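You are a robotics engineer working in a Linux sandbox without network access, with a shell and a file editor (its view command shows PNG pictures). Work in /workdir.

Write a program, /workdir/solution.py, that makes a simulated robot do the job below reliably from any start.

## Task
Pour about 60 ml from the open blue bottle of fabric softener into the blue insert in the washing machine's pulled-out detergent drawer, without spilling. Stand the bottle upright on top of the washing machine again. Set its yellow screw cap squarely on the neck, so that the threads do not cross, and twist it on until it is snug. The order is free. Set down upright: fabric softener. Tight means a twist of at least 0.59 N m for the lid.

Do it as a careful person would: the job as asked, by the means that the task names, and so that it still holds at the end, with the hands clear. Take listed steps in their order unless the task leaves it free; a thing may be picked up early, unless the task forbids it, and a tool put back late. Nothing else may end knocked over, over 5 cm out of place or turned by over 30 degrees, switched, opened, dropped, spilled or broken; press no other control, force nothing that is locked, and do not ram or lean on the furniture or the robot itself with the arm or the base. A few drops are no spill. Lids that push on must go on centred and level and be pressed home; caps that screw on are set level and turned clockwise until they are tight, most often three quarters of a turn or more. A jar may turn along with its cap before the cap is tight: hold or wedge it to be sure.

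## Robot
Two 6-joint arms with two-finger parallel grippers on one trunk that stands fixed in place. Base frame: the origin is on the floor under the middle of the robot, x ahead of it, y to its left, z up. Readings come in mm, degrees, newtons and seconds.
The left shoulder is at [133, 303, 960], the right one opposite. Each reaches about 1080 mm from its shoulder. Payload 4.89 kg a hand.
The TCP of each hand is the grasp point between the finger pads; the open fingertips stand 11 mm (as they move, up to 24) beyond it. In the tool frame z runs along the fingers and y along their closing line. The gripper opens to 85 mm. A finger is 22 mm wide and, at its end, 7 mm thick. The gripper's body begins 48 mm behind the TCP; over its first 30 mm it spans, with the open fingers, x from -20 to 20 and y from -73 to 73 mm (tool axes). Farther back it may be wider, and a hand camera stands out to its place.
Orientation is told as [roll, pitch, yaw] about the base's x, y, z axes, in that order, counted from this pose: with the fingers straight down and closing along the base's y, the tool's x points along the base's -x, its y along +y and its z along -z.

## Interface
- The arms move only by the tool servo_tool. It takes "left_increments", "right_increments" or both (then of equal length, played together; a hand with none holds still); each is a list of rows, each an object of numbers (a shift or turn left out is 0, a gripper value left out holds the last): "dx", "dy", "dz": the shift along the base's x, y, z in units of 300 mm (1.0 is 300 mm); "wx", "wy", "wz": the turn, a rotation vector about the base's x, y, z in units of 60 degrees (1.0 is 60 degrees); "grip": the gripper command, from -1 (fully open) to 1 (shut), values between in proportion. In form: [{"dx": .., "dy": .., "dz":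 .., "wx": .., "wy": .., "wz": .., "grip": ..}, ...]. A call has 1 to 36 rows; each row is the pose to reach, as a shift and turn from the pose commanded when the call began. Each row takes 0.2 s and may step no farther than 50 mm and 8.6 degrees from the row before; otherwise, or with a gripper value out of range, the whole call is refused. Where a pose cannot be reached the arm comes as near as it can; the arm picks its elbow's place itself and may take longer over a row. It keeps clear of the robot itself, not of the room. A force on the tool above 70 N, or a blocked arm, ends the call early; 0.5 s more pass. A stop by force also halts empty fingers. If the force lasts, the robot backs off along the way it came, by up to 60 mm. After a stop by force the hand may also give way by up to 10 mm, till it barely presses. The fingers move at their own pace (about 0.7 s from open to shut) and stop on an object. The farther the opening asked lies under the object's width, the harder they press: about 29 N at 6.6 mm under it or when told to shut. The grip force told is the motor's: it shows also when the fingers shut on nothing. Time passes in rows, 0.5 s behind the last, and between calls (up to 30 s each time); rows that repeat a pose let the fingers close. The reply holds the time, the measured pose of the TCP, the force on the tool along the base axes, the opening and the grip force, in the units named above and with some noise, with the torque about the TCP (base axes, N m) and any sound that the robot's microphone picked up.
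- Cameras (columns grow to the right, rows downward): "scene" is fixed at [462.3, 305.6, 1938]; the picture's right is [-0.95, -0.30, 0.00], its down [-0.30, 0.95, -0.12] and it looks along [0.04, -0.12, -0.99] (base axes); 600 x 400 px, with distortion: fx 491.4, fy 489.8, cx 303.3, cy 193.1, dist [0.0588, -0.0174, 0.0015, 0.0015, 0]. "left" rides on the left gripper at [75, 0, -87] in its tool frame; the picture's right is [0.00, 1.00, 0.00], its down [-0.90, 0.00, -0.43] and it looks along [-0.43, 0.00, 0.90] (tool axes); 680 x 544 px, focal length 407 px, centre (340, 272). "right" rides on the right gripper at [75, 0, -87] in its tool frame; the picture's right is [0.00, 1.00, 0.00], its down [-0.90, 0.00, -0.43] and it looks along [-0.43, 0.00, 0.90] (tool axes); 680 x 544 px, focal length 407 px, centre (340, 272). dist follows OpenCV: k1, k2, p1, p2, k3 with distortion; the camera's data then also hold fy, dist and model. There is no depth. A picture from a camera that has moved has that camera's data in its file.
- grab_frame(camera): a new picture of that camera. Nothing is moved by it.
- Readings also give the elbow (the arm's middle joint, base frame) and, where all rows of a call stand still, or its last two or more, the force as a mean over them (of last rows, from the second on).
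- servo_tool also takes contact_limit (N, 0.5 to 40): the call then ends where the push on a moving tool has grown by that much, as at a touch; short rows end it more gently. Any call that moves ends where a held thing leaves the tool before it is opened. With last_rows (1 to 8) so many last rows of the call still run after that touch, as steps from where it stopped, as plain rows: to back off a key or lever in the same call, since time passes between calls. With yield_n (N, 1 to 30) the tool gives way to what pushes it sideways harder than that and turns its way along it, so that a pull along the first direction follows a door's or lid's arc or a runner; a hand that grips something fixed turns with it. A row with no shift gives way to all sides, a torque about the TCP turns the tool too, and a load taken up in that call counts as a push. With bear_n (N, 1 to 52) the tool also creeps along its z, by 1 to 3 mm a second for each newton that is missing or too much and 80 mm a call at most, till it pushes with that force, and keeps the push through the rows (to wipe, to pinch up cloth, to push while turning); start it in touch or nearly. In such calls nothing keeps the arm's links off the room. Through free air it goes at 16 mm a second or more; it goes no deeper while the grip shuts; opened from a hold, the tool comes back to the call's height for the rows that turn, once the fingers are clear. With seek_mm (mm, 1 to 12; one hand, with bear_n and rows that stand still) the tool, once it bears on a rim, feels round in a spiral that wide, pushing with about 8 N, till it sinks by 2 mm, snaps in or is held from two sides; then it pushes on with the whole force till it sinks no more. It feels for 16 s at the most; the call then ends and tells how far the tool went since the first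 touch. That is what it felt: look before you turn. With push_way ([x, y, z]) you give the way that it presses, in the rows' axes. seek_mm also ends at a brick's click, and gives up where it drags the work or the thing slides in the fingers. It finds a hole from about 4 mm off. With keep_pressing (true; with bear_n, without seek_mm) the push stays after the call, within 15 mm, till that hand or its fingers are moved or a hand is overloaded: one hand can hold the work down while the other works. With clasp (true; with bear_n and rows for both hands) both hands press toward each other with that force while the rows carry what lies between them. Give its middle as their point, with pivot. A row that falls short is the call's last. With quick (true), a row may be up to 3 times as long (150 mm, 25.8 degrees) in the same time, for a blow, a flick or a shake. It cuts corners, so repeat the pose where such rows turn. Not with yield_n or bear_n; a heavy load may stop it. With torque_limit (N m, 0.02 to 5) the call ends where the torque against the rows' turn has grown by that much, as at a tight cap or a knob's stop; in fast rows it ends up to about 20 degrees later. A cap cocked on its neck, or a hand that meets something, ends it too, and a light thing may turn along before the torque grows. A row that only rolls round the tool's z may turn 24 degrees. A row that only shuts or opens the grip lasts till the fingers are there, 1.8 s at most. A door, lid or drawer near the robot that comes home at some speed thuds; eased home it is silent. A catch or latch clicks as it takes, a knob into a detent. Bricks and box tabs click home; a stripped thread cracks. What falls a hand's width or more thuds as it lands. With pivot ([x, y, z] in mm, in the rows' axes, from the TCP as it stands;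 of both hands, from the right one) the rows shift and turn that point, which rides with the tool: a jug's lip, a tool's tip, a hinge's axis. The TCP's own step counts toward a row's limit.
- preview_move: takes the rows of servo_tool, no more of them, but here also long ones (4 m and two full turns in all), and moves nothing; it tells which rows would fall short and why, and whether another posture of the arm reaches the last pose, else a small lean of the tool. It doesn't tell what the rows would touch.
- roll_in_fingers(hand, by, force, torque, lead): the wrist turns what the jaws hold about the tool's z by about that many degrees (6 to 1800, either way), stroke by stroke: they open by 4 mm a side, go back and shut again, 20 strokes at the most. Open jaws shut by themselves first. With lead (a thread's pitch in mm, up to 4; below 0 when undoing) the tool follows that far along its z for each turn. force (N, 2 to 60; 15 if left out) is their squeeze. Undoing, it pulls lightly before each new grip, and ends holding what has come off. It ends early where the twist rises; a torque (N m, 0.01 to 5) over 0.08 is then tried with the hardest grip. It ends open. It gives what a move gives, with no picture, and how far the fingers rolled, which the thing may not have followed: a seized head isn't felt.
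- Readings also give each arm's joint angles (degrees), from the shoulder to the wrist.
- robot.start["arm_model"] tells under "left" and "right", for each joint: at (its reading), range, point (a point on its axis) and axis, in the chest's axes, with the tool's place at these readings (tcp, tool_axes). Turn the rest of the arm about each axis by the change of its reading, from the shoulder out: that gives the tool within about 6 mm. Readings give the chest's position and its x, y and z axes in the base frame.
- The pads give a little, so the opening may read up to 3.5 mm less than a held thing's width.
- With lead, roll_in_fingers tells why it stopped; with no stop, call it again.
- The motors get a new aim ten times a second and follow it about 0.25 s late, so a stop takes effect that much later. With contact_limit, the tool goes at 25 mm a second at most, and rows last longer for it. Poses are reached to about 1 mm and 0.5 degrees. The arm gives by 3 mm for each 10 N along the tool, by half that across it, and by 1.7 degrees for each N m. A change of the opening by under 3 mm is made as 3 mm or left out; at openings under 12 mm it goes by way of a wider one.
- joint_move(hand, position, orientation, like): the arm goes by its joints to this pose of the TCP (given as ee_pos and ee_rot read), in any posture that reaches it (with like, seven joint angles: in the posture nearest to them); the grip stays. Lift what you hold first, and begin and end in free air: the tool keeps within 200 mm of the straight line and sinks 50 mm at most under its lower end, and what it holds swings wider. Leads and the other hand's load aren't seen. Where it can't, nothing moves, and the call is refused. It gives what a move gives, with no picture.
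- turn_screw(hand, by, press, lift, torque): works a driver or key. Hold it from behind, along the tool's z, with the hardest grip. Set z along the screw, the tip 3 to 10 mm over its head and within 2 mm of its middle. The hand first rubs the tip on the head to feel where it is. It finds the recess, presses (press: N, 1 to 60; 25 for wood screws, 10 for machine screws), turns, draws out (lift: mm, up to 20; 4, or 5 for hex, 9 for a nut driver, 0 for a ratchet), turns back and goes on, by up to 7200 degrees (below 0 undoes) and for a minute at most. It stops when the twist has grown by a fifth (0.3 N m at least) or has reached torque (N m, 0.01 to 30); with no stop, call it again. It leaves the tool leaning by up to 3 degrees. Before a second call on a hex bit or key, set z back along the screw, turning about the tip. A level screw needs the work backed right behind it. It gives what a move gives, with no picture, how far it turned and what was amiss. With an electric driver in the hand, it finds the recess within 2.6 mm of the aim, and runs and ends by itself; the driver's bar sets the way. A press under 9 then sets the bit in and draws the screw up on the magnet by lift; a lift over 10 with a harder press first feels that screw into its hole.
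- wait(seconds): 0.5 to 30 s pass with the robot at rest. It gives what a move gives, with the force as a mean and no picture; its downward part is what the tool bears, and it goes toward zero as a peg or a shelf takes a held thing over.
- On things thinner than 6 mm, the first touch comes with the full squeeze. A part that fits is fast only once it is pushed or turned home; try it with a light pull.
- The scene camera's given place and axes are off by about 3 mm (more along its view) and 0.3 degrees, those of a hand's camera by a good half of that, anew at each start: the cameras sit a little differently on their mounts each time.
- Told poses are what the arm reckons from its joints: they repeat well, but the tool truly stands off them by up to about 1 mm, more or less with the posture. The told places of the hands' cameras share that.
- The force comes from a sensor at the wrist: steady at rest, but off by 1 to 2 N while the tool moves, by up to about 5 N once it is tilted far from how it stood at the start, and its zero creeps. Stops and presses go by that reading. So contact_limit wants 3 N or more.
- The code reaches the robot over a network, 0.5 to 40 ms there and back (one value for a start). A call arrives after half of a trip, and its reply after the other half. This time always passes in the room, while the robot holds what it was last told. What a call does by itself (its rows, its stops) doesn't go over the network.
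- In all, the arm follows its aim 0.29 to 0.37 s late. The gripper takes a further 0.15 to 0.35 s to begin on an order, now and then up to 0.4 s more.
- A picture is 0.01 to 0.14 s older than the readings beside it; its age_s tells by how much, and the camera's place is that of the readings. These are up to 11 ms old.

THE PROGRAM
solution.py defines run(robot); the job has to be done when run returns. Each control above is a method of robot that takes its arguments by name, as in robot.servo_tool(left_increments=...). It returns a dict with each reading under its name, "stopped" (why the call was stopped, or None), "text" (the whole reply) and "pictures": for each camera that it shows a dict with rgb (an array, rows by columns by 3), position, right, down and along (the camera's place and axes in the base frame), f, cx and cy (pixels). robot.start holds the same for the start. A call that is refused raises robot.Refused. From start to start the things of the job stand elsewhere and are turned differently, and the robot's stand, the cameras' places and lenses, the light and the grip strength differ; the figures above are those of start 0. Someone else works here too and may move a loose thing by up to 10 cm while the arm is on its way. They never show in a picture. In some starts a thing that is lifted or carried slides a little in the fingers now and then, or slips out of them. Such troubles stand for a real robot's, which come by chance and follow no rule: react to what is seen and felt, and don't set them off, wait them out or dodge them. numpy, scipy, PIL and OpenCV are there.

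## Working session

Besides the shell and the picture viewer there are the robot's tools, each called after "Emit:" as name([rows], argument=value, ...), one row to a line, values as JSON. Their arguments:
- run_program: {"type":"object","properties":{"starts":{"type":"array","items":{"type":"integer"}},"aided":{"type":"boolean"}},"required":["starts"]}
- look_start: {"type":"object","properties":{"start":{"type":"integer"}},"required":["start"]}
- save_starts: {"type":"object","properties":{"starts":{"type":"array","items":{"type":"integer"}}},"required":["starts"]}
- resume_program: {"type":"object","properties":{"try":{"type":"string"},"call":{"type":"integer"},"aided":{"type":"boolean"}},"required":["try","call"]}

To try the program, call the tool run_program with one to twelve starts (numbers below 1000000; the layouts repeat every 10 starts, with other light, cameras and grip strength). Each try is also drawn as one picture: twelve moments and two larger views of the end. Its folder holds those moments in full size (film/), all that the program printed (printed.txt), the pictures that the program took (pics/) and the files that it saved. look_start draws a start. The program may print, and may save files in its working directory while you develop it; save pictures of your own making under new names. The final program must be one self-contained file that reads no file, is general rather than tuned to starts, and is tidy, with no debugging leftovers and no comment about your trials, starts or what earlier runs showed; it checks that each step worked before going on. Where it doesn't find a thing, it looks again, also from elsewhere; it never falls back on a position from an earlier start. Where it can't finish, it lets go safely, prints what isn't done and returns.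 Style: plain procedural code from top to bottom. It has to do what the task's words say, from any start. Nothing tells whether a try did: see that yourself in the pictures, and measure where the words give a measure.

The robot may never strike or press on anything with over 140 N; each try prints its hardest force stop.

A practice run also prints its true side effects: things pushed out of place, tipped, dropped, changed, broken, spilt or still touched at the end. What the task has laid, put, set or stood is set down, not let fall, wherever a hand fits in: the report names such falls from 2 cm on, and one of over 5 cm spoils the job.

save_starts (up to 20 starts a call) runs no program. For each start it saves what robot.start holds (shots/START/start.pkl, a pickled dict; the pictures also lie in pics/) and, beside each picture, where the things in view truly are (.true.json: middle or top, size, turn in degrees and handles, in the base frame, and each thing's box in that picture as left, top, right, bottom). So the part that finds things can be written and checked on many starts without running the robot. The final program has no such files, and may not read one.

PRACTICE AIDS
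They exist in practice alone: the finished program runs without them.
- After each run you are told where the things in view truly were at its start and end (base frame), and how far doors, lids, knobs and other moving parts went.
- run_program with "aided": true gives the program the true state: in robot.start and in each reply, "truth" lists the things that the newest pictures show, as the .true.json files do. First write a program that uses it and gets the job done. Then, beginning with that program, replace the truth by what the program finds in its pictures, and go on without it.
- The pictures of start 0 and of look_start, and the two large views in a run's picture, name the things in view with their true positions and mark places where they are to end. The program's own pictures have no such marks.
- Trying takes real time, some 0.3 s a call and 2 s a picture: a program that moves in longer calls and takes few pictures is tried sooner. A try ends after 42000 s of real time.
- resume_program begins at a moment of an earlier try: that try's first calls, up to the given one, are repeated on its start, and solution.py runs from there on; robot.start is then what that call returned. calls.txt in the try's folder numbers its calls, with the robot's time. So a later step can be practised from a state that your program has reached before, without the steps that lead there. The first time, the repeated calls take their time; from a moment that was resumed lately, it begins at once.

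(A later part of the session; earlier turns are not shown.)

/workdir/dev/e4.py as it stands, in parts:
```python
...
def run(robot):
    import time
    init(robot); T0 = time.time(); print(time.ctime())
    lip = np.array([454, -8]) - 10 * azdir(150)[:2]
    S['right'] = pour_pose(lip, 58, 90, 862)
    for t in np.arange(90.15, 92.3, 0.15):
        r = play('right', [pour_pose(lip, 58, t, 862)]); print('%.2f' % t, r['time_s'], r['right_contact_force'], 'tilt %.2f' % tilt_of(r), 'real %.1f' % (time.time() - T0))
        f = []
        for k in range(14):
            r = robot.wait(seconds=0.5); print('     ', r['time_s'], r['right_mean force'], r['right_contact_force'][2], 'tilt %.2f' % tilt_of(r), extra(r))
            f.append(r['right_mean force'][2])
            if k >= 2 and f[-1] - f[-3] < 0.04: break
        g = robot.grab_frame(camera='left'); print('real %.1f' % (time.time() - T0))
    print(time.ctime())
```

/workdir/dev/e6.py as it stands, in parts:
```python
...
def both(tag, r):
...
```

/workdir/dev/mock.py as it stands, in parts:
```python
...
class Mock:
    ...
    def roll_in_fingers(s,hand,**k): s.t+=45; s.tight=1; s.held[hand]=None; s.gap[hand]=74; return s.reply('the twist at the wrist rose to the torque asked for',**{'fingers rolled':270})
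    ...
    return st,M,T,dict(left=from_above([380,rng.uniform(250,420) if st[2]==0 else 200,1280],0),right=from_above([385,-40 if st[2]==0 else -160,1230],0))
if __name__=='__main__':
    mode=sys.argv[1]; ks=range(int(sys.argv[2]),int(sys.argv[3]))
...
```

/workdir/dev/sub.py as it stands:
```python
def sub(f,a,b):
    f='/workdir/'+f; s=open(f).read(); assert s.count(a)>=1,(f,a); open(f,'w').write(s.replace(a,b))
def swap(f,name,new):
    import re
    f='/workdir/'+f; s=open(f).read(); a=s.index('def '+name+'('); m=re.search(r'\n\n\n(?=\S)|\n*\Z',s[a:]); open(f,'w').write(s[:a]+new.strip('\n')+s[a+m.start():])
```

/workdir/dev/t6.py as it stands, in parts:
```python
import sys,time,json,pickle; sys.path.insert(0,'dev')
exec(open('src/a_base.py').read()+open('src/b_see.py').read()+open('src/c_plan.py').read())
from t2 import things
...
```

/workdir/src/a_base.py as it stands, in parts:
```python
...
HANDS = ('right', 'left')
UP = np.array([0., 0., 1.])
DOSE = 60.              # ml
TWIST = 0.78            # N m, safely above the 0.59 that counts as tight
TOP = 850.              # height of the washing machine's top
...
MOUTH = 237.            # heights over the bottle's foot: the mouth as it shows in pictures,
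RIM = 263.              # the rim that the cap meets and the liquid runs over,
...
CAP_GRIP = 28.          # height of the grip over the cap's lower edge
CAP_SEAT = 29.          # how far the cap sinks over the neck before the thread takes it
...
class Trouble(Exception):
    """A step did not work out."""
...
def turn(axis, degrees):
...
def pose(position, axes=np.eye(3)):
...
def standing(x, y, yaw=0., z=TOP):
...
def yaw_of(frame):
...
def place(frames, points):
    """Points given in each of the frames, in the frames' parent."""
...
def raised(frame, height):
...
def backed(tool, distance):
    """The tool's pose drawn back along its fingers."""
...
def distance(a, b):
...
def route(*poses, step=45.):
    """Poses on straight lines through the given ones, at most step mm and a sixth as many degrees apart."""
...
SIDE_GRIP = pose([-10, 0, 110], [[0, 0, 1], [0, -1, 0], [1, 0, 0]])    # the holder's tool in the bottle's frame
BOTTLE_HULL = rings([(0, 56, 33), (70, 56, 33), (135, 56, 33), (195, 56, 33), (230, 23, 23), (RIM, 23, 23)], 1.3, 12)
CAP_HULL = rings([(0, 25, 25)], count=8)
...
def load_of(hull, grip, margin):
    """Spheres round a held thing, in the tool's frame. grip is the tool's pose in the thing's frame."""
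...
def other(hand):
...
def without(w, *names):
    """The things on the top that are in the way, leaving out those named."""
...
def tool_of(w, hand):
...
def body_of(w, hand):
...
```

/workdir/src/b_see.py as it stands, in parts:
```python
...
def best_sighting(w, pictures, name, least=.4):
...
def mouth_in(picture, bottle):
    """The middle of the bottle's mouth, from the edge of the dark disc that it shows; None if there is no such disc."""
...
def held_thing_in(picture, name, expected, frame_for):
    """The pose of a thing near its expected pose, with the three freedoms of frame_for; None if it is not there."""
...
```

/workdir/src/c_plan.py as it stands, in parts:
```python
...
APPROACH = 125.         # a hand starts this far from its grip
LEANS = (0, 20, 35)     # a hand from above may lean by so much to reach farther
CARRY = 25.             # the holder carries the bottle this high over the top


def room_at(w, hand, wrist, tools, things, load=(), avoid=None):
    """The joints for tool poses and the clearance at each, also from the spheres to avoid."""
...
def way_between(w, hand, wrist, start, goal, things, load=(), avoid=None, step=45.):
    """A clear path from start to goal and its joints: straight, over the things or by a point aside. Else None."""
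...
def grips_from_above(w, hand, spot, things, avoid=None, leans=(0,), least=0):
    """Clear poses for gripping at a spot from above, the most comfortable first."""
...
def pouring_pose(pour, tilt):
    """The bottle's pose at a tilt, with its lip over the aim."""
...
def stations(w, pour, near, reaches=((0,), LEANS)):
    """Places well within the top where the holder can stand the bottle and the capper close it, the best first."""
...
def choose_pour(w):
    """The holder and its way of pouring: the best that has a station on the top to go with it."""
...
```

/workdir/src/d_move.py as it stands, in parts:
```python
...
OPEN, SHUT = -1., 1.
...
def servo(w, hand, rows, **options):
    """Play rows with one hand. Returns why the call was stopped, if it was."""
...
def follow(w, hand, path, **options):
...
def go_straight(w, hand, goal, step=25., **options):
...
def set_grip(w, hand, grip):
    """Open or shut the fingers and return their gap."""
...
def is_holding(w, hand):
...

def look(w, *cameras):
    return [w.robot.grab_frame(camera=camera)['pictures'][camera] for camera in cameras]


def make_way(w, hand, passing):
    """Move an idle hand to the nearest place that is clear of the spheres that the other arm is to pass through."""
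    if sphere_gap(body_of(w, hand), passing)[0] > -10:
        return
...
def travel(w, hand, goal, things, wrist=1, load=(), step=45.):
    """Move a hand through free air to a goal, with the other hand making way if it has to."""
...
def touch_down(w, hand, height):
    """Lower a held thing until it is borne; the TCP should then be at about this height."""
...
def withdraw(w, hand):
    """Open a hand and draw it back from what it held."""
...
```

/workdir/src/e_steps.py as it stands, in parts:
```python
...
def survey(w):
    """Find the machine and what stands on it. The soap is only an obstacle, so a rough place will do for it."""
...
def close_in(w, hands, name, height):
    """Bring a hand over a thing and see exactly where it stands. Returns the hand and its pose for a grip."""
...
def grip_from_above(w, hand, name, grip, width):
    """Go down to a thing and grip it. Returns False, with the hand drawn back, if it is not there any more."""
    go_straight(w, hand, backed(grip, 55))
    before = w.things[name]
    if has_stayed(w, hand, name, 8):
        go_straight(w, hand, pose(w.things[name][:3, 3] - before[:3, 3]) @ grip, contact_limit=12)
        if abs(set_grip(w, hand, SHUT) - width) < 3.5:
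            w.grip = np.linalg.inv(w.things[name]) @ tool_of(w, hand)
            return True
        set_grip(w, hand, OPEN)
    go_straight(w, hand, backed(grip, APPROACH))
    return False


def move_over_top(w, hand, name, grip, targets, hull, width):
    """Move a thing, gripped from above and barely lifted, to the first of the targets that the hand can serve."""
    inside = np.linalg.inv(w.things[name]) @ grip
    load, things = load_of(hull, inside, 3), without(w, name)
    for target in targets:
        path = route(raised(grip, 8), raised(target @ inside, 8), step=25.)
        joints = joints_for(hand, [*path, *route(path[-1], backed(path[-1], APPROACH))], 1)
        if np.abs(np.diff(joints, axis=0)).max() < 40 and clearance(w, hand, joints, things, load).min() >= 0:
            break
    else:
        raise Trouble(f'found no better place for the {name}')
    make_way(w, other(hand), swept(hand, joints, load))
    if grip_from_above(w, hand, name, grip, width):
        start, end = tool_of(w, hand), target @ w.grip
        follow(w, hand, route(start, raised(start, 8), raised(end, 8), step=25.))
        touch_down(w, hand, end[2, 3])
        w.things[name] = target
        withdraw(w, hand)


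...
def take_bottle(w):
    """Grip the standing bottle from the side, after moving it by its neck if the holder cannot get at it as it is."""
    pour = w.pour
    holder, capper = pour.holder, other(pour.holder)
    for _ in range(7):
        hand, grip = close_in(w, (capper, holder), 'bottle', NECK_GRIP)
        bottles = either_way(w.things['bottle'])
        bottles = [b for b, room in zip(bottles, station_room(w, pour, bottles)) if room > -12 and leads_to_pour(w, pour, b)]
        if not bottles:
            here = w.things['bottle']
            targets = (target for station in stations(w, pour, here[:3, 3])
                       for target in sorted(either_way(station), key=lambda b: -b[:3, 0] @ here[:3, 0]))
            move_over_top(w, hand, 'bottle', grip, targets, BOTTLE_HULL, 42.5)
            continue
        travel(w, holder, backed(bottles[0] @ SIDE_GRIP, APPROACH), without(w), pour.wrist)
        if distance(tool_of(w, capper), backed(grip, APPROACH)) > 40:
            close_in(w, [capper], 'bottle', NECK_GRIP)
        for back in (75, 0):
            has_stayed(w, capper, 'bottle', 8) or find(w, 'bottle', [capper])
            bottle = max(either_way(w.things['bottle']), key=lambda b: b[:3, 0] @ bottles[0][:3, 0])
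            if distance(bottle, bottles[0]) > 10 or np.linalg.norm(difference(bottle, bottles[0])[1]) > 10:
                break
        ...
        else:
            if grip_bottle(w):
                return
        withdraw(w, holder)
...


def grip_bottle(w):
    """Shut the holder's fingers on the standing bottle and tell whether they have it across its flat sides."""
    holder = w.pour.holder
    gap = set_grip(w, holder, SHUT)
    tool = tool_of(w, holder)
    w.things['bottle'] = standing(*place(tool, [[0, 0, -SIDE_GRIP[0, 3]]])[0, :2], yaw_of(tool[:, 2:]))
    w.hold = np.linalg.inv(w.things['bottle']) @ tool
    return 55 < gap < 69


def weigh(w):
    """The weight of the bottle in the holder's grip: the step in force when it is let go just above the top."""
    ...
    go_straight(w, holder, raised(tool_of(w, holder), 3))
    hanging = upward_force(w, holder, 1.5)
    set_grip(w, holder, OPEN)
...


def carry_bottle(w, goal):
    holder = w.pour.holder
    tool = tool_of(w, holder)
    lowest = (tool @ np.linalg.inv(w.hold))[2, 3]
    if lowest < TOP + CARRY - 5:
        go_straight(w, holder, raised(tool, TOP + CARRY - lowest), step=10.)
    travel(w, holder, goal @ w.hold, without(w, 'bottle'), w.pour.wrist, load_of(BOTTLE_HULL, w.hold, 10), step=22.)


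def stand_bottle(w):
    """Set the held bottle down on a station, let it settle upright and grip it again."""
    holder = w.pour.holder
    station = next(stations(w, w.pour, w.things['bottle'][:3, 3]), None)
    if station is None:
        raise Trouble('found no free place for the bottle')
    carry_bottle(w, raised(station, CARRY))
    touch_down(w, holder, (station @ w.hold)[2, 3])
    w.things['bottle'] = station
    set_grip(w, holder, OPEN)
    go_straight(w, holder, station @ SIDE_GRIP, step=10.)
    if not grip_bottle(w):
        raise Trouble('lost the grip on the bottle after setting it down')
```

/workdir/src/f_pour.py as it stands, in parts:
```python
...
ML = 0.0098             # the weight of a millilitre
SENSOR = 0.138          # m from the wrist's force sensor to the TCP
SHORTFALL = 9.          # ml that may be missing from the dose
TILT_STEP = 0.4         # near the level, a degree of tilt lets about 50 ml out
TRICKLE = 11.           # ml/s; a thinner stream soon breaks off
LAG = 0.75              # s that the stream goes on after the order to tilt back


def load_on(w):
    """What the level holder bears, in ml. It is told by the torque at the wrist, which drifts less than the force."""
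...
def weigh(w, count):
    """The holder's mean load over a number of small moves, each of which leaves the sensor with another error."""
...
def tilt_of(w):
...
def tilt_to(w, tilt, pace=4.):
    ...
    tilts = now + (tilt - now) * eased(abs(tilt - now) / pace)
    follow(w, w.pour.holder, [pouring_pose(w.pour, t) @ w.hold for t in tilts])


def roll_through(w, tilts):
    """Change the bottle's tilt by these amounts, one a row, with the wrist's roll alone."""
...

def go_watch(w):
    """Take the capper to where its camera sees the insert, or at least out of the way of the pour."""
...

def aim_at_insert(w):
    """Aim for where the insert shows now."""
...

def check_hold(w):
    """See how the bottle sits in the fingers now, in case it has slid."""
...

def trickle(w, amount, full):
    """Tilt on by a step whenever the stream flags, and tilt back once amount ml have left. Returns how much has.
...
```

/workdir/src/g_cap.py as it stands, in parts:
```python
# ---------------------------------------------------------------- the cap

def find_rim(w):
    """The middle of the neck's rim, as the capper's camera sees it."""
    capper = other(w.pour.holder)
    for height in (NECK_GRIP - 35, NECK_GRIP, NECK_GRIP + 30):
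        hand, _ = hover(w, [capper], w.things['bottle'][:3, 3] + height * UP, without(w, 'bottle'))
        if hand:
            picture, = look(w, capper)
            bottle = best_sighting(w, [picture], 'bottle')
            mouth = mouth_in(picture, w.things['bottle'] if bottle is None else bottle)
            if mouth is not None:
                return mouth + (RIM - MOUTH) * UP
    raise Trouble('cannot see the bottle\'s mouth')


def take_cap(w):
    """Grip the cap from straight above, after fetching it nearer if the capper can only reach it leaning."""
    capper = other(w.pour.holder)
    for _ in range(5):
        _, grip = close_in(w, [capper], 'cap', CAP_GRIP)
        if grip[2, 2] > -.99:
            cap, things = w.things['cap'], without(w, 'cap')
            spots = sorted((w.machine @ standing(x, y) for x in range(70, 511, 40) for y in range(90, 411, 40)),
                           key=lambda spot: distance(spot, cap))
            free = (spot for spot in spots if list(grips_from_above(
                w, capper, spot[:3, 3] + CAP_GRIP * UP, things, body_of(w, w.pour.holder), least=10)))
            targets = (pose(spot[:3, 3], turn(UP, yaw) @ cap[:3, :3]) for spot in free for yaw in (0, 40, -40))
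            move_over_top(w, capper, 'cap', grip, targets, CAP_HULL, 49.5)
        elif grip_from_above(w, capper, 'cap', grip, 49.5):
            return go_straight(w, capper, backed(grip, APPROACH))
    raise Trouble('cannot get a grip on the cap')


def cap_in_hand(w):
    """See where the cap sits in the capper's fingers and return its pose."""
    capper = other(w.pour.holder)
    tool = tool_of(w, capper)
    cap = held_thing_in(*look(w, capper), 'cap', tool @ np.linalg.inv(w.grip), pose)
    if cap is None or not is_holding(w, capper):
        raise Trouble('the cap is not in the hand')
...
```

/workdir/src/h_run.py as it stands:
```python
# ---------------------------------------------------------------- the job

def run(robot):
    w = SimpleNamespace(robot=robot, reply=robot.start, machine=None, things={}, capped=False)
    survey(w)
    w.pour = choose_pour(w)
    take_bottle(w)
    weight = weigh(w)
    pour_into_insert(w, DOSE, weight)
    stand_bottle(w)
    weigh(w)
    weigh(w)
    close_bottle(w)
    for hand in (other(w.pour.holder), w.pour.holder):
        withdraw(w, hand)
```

```bash
cd /workdir && python - <<'E'
import sys; sys.path.insert(0,'dev')
from sub import *
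s=open('src/f_pour.py').read()
s=s[:s.index('def trickle')]
s=s.replace('''SHORTFALL = 9.          # ml that may be missing from the dose
TILT_STEP = 0.4         # near the level, a degree of tilt lets about 50 ml out
TRICKLE = 11.           # ml/s; a thinner stream soon breaks off
LAG = 0.75              # s that the stream goes on after the order to tilt back
''','''SHORTFALL = 8.          # ml that may be missing from the dose
TILT_STEP = 0.5         # the smallest step that the wrist follows surely
BURST = 18.             # ml that such a step lets out of the level bottle,
STREAM = 10.            # at about so many ml/s
TAIL = 5.               # ml that still drip while the bottle is tilted back
''')
s+='''def has_slid(w):
    """The bottle is tapered, so the fingers' gap changes when it slides."""
    return abs(w.reply[w.pour.holder + '_finger_gap'] - w.gap) > 1


def follow_stream(w, full):
    """Keep still and count what leaves, until the stream has broken off or has to be cut. Returns its rate.

    At rest the force follows the stream closely, but misses its beginning, which has to be guessed.
    The fall of the load below full tells the whole amount, but coarsely. The two are blended.
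    """
    before, readings, rate = w.poured, [], 0.
    while len(readings) < 5 or rate > 3 and len(readings) < 20:
        roll_through(w, [0])
        readings.append((w.reply['time_s'], w.reply[w.pour.holder + '_mean force'][2] / ML, full - load_on(w)))
        times, forces, lost = np.array(readings).T
        rates = np.diff(forces) / np.diff(times)
        flowed = forces[-1] - forces[0] + rates[0] if len(rates) and rates.max() > 3 else 0.
        if has_slid(w):
            w.poured = before + max(flowed, 0)
            return 0.
        w.poured = (before + flowed + np.mean(lost - forces) + forces[-1]) / 2
        rate = rates[-1] if len(rates) else 0.
        if rate > STREAM and DOSE - TAIL - w.poured < 1.3 * rate:
            return rate
    return 0.


def trickle(w, full):
    """Let the liquid out step by step, the last of it by time, and tilt back. Returns the tilt that was reached."""
    rate = follow_stream(w, full)
    for _ in range(14):
        if rate or has_slid(w) or DOSE - TAIL - w.poured < BURST:
            break
        roll_through(w, [TILT_STEP])
        rate = follow_stream(w, full)
    seconds = 0. if has_slid(w) else np.clip((DOSE - TAIL - w.poured) / max(rate, STREAM), 0, 2)
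    rows = [0] * int(max(seconds - .3, 0) / .2) if rate else [TILT_STEP] * round(seconds / .2)
    reached = tilt_of(w) + max(rows, default=0)
    w.poured += seconds * max(rate, STREAM) + TAIL
    roll_through(w, rows + [-2, -4, -6])
    return reached


def pour_into_insert(w):
    """Pour what is missing from the dose, weigh how much that was, and top up while it is too little."""
    carry_bottle(w, pouring_pose(w.pour, 0))
    w.things['bottle'] = pouring_pose(w.pour, 0)
    go_watch(w)
    tilt = min(88.5 - (weigh(w, 3) - w.tare - 430) / 55, 92)      # a fuller bottle runs over sooner
    safe = tilt - 20
    for _ in range(6):
        tilt_to(w, safe)
        w.gap = w.reply[w.pour.holder + '_finger_gap']
        aim_at_insert(w)
        check_hold(w)
        tilt_to(w, safe)
        full = weigh(w, 12) + w.poured
        if has_slid(w):
            continue
        tilt_to(w, tilt, 2.5)
        tilt = trickle(w, full)
        tilt_to(w, safe)
        weighed = full - weigh(w, 12)
        if has_slid(w):
            tilt -= 1
        else:
            w.poured = weighed
        if w.poured > DOSE - SHORTFALL:
            return
    raise Trouble('too little comes out of the bottle')


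'''
open('src/f_pour.py','w').write(s)

swap('src/e_steps.py','weigh','')
sub('src/e_steps.py','\n\n\n\n\n\ndef carry','\n\n\ndef carry')
swap('src/e_steps.py','grip_bottle','''
def grip_bottle(w):
    """Shut the holder's fingers on the standing bottle and tell whether they have it across its flat sides."""
    holder = w.pour.holder
    w.tare = load_on(w)
    gap = set_grip(w, holder, SHUT)
    tool = tool_of(w, holder)
    w.things['bottle'] = standing(*place(tool, [[0, 0, -SIDE_GRIP[0, 3]]])[0, :2], yaw_of(tool[:, 2:]))
    w.hold = np.linalg.inv(w.things['bottle']) @ tool
    return 55 < gap < 69
''')
sub('src/e_steps.py','''    tool = tool_of(w, holder)
    lowest =''','''    tool, w.lifted[holder] = tool_of(w, holder), 'bottle'
    lowest =''')
swap('src/e_steps.py','stand_bottle','''
def stand_bottle(w):
    """Bring the bottle in the holder's grip upright, set it down on a station and let it settle there."""
    holder = w.pour.holder
    if tilt_of(w) > 10:
        tilt_to(w, 0)
    station = next(stations(w, w.pour, w.things['bottle'][:3, 3]), None)
    if station is None:
        raise Trouble('found no free place for the bottle')
    carry_bottle(w, raised(station, CARRY))
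    touch_down(w, holder, (station @ w.hold)[2, 3])
    w.things['bottle'] = station
    set_grip(w, holder, OPEN)


def steady_bottle(w):
    """Grip the bottle again where it was set down."""
    go_straight(w, w.pour.holder, w.things['bottle'] @ SIDE_GRIP, step=10.)
    if not grip_bottle(w):
        raise Trouble('the bottle is not where it was set down')
''')
sub('src/e_steps.py','''            w.grip = np.linalg.inv(w.things[name]) @ tool_of(w, hand)
''','''            w.grip, w.lifted[hand] = np.linalg.inv(w.things[name]) @ tool_of(w, hand), name
''')
sub('src/e_steps.py','route(raised(grip, 8), raised(target @ inside, 8), step=25.)','route(raised(grip, HOP), raised(target @ inside, HOP), step=25.)')
sub('src/e_steps.py','route(start, raised(start, 8), raised(end, 8), step=25.)','route(start, raised(start, HOP), raised(end, HOP), step=25.)')
sub('src/c_plan.py','''over the top
''','''over the top,
HOP = 19.               # and a hand from above moves a thing this high over it
''')
sub('src/d_move.py','''< 2.5):
            return
''','''< 2.5):
            del w.lifted[hand]
            return
''')
swap('src/d_move.py','upward_force','')
sub('src/d_move.py','\n\n\n\n\n\ndef look','\n\n\ndef look')

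open('src/g_cap.py','w').write('''# ---------------------------------------------------------------- the cap

def cap_in_hand(w, picture):
    """See where the cap sits in the capper's fingers and return its pose."""
    capper = other(w.pour.holder)
    tool = tool_of(w, capper)
    cap = held_thing_in(picture, 'cap', tool @ np.linalg.inv(w.grip), pose)
    if cap is None or not is_holding(w, capper):
        raise Trouble('the cap is not in the hand')
    w.grip = np.linalg.inv(cap) @ tool
    return cap


def take_cap(w):
    """Grip the cap from straight above, after fetching it nearer if the capper can only reach it leaning."""
    capper = other(w.pour.holder)
    for _ in range(5):
        _, grip = close_in(w, [capper], 'cap', CAP_GRIP)
        if grip[2, 2] > -.99:
            cap, things = w.things['cap'], without(w, 'cap')
            spots = sorted((w.machine @ standing(x, y) for x in range(70, 511, 40) for y in range(90, 411, 40)),
                           key=lambda spot: distance(spot, cap))
            free = (spot for spot in spots if list(grips_from_above(
                w, capper, spot[:3, 3] + CAP_GRIP * UP, things, body_of(w, w.pour.holder), least=10)))
            targets = (pose(spot[:3, 3], turn(UP, yaw) @ cap[:3, :3]) for spot in free for yaw in (0, 40, -40))
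            move_over_top(w, capper, 'cap', grip, targets, CAP_HULL, 49.5)
        elif grip_from_above(w, capper, 'cap', grip, 49.5):
            go_straight(w, capper, backed(grip, APPROACH))
            return cap_in_hand(w, *look(w, capper))
    raise Trouble('cannot get a grip on the cap')


def bring_cap(w):
    """Carry the held cap to just above and beside the neck, so that the hand's camera sees both. Returns the pose."""
    capper, holder, things = other(w.pour.holder), body_of(w, w.pour.holder), without(w, 'cap')
    load, rim = load_of(CAP_HULL, w.grip, 10), w.things['bottle'][:3, 3] + RIM * UP
    for grip in grips_from_above(w, capper, rim, without(w, 'bottle', 'cap'), holder):
        beside = grip @ pose([-35, 0, -w.grip[2, 3] - 35])
        if (room_at(w, capper, 1, beside, things, load, holder)[1][0] > -10
                and way_between(w, capper, 1, tool_of(w, capper), beside, things, load, holder)):
            travel(w, capper, beside, things, load=load, step=30.)
            return beside
    raise Trouble('found no way to bring the cap over the neck')


def seat_cap(w, beside, seek):
    """Lower the held cap over the neck, level and centred, and tell whether it has sunk down to the thread."""
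    capper = other(w.pour.holder)
    picture, = look(w, capper)
    cap, bottle = cap_in_hand(w, picture), best_sighting(w, [picture], 'bottle')
    mouths = [mouth_in(picture, guess) for guess in (w.things['bottle'], bottle) if guess is not None]
    mouth = next((mouth for mouth in mouths if mouth is not None), None)
    if mouth is None and bottle is None:
        raise Trouble('cannot see the bottle under the cap')
    rim = bottle[:3, 3] + RIM * UP if mouth is None else mouth + (RIM - MOUTH) * UP
    over = pose(rim + 6 * UP - cap[:3, 3]) @ pose(tool_of(w, capper)[:3, 3], beside[:3, :3])
    follow(w, capper, route(tool_of(w, capper), raised(over, 15), over, step=10.))
    go_straight(w, capper, over)
    for options in ({}, {'seek_mm': seek}):
        servo(w, capper, [{}] * 3, bear_n=8, **options)
        if cap_in_hand(w, *look(w, capper))[2, 3] < rim[2] - CAP_SEAT + 9:
            w.capped = True
            del w.lifted[capper]
            return True
    return False


def tighten_cap(w):
    """Screw the seated cap down. Tell whether it ran freely at first, as on a true thread, and bears a twist now."""
    capper, rolled = other(w.pour.holder), 0.
    slip = CAP_GRIP - w.grip[2, 3]
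    if abs(slip) > 6:
        set_grip(w, capper, OPEN)
        go_straight(w, capper, raised(tool_of(w, capper), slip), step=10.)
        w.grip = raised(w.grip, slip)
    for _ in range(2):
        w.reply = w.robot.roll_in_fingers(hand=capper, by=540, force=25, torque=TWIST, lead=3)
        rolled += w.reply['fingers rolled']
        if w.reply['stopped']:
            break
    if abs(set_grip(w, capper, SHUT) - 49) > 4:
        w.capped = False
        raise Trouble('the cap has come off the neck')
    if rolled < 150:
        return False
    slack = w.reply[capper + '_torque'][2]
    for _ in range(20):
        servo(w, capper, [{'wz': -.5 / 60}] * 3)
        if w.reply[capper + '_torque'][2] - slack > TWIST - .1:
            return True
    return False


def close_bottle(w):
    """Fit the cap on the bottle that the holder steadies. If it does not take, lift it off and fit it again."""
    capper = other(w.pour.holder)
    take_cap(w)
    beside = bring_cap(w)
    for seek in (4, 6, 8, 10):
        if seat_cap(w, beside, seek):
            if tighten_cap(w):
                return
            w.reply = w.robot.roll_in_fingers(hand=capper, by=-720, force=25, lead=-3)
            set_grip(w, capper, SHUT)
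        tool = tool_of(w, capper)
        go_straight(w, capper, raised(tool, beside[2, 3] - tool[2, 3]), step=10., contact_limit=10)
        w.capped, w.lifted[capper] = False, 'cap'
        go_straight(w, capper, beside)
    raise Trouble('the cap does not take the thread')


''')
open('src/h_run.py','w').write('''# ---------------------------------------------------------------- the job

def put_back(w, hand):
    """Set down what a hand has lifted: the holder's bottle on a station, any other thing where it came from."""
    name = w.lifted[hand]
    if abs(tool_of(w, hand)[2, 2]) < .5:
        return stand_bottle(w)
    home = w.things[name] @ w.grip
    load = load_of(CAP_HULL if name == 'cap' else BOTTLE_HULL, w.grip, 3)
    travel(w, hand, raised(home, HOP), without(w, name), load=load, step=25.)
    touch_down(w, hand, home[2, 3])


def let_go(w):
    """Set down what is held and take the hands clear, the upper one first. What cannot be set down stays held."""
    for hand in sorted(HANDS, key=lambda hand: tool_of(w, hand)[2, 2]):
        try:
            if hand in w.lifted and is_holding(w, hand):
                put_back(w, hand)
            w.lifted.pop(hand, None)
            at_a_thing = any(np.linalg.norm((tool_of(w, hand) - w.things[name])[:2, 3]) < 90
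                             for name in ('bottle', 'cap') if name in w.things)
            if at_a_thing and tool_of(w, hand)[2, 3] < TOP + RIM + 60:
                withdraw(w, hand)
            else:
                set_grip(w, hand, OPEN)
        except (Trouble, w.robot.Refused) as trouble:
            print(f'The {hand} hand could not let go: {trouble}.')


def stands_closed(w):
    """Whether the bottle stands where it was left, with the cap on its neck."""
    expected = raised(w.things['bottle'], RIM - CAP_SEAT)
    for camera in (other(w.pour.holder), 'scene'):
        cap = held_thing_in(*look(w, camera), 'cap', expected, lambda n: standing(*n, 0))
        if cap is not None and distance(cap, expected) < 20:
            return True
    return False


def run(robot):
    w = SimpleNamespace(robot=robot, reply=robot.start, machine=None, things={}, lifted={}, poured=0., capped=False)
    tight = False
    for _ in range(5):
        try:
            survey(w)
            w.pour = choose_pour(w)
            take_bottle(w)
            if w.poured <= DOSE - SHORTFALL:
                pour_into_insert(w)
                stand_bottle(w)
                steady_bottle(w)
            close_bottle(w)
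            tight = True
        except (Trouble, robot.Refused) as trouble:
            print(f'A step failed: {trouble}.')
        let_go(w)
        if w.capped or w.lifted:
            break
    if w.poured <= DOSE - SHORTFALL:
        print(f'Not done: only about {max(w.poured, 0):.0f} of {DOSE:.0f} ml are in the insert.')
    if w.lifted:
        print(f'Not done: the {" and the ".join(w.lifted.values())} could not be set down.')
    if not tight:
        print('Not done: the cap is not screwed on tight.')
    elif not stands_closed(w):
        print('Not done: the closed bottle does not show standing where it was left.')
    else:
        print(f'Done: about {w.poured:.0f} ml poured, and the bottle stands closed on the machine.')
''')
E
cat > dev/simdose.py <<'E'
import sys,glob,numpy as np
G={}
exec(''.join(open(f).read() for f in sorted(glob.glob('src/[a-f]_*.py'))),G)
from types import SimpleNamespace as NS
def trial(seed,verbose=False):
    r=np.random.default_rng(seed); S=NS(th=-20,cmd=0,p=0.,q=0.,on=False,t=0.,bf=0.,bt=r.normal(0,4.5),awake=0,tongue=0,hs=r.uniform(8,30),q0=r.uniform(4,7),k=r.uniform(.12,.25),stick=r.uniform(.1,.55),passes=0,on0=88.5+r.uniform(.5,4),slope=r.uniform(35,55))
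    w=NS(pour=NS(holder='right'),reply={'time_s':0,'right_finger_gap':61},poured=0.,things={},tare=-430)
    def adv(dt):
        ps=[]
        for _ in range(round(dt/.05)):
            h=(S.th-S.on0)*S.slope-S.p
            if S.awake>0:
                S.awake-=.05
                S.tongue=np.clip(S.tongue+(.05 if h>-20 else -.2),0,1)
                if not S.on and S.tongue>.9 and h>S.hs: S.on=True; S.awake=max(S.awake,r.uniform(1.3,2))
                if h<-20: S.on=False
                S.q+=((max(S.q0+S.k*h,0) if S.on else 0)-S.q)*.05/(.25 if S.on else .45); S.p+=S.q*.05
                if S.q>10.5: S.awake=max(S.awake,.2)
            else:
                if S.on: S.on=False; S.hs=r.uniform(0,15)
            S.t+=.05; ps.append(S.p)
        return np.mean(ps)
    def reply(m): w.reply={'time_s':S.t,'right_finger_gap':61,'right_mean force':[0,0,(m+S.bf+r.normal(0,1.2))*.0098]}; S.L=-(S.p+S.bt+r.normal(0,3.8))
    def roll(w,ts):
        c0=S.cmd; adv(.4)
        for t in ts:
            S.cmd=c0+t
            if abs(S.cmd-S.th)>S.stick: S.th=S.cmd-r.uniform(0,.25)*np.sign(S.cmd-S.th)*S.stick/.4; S.awake=max(S.awake,1); S.bf=.6*S.bf+r.normal(0,26); S.bt=.4*S.bt+r.normal(0,4.3)
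            m=adv(.2)
        adv(.3); reply(m)
        if verbose: print('%.1f th %.2f p %.0f q %.0f est %.0f'%(S.t,S.th,S.p,S.q,w.poured),ts)
    def tilt_to(w,t,pace=4): S.cmd=t; S.th=t+r.normal(0,.15); S.awake=2; S.passes+=pace<4; S.bt=r.normal(0,4.7); reply(adv(1.))
    tb=r.normal(0,2)
    G.update(roll_through=roll,load_on=lambda w:S.L+tb,tilt_to=tilt_to,tilt_of=lambda w:S.th,weigh=lambda w,n:-S.p+r.normal(0,5/n**.5))
    for n in ('carry_bottle','pouring_pose','go_watch','aim_at_insert','check_hold'): G[n]=lambda *a:None
    try: G['pour_into_insert'](w)
    except G['Trouble']: pass
    return S.p,S.passes,S.t
if __name__=='__main__':
    x=np.array([trial(s) for s in range(1000)]); print('mean %.1f sd %.1f'%(x[:,0].mean(),x[:,0].std()),np.percentile(x[:,0],[0,1,5,25,50,75,95,99,100]).round(),np.bincount(x[:,1].astype(int)),'t %.0f'%x[:,2].mean())
    if len(sys.argv)>1: trial(int(x[:,0].argmax()),True)
E
python dev/simdose.py v | cut -c1-90 | tail -45
```

```text
35.4 th 90.45 p 0 q 0 est -7 [0]
36.3 th 91.45 p 0 q 0 est -7 [0.5]
37.2 th 91.45 p 0 q 0 est -7 [0]
38.1 th 91.45 p 0 q 0 est -9 [0]
39.0 th 91.45 p 0 q 0 est -3 [0]
39.9 th 91.45 p 0 q 0 est -3 [0]
40.8 th 91.45 p 0 q 0 est -5 [0]
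41.7 th 91.45 p 0 q 0 est -5 [0.5]
42.6 th 91.45 p 0 q 0 est -5 [0]
43.5 th 91.45 p 0 q 0 est -5 [0]
44.4 th 91.45 p 0 q 0 est -6 [0]
45.3 th 91.45 p 0 q 0 est -5 [0]
46.2 th 91.45 p 0 q 0 est -5 [0]
47.1 th 92.35 p 0 q 0 est -5 [0.5]
48.0 th 92.35 p 0 q 0 est -5 [0]
48.9 th 92.35 p 0 q 0 est -2 [0]
49.8 th 92.35 p 0 q 0 est -4 [0]
50.7 th 92.35 p 0 q 0 est -2 [0]
51.6 th 92.35 p 0 q 0 est -4 [0]
52.5 th 92.89 p 0 q 0 est -3 [0.5]
53.4 th 92.89 p 0 q 0 est -3 [0]
54.3 th 92.89 p 0 q 0 est -6 [0]
55.2 th 92.89 p 0 q 0 est -6 [0]
56.1 th 92.89 p 0 q 0 est -3 [0]
57.0 th 92.89 p 0 q 0 est -6 [0]
57.9 th 92.89 p 0 q 0 est -3 [0]
58.8 th 93.21 p 4 q 12 est -7 [0.5]
59.7 th 93.21 p 15 q 11 est -7 [0]
60.6 th 93.21 p 23 q 10 est -1 [0]
61.5 th 93.21 p 23 q 10 est 12 [0]
62.4 th 93.21 p 23 q 10 est 14 [0]
63.3 th 93.21 p 23 q 10 est 13 [0]
64.2 th 93.83 p 29 q 13 est 13 [0.5]
65.1 th 93.83 p 40 q 12 est 13 [0]
66.0 th 93.83 p 48 q 10 est 27 [0]
68.1 th 88.03 p 52 q 1 est 60 [0, 0, 0, 0, -2, -4, -6]
73.0 th 93.85 p 52 q 0 est 50 [0]
73.9 th 93.85 p 52 q 0 est 47 [0]
74.8 th 93.85 p 52 q 0 est 45 [0]
75.7 th 93.85 p 52 q 0 est 45 [0]
76.6 th 93.85 p 52 q 0 est 46 [0]
78.7 th 88.00 p 52 q 0 est 60 [0.5, 0.5, 0.5, 0.5, -2, -4, -6]
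83.6 th 94.58 p 64 q 13 est 50 [0]
84.5 th 94.58 p 74 q 11 est 51 [0]
85.8 th 88.57 p 82 q 1 est 76 [-2, -4, -6]
```

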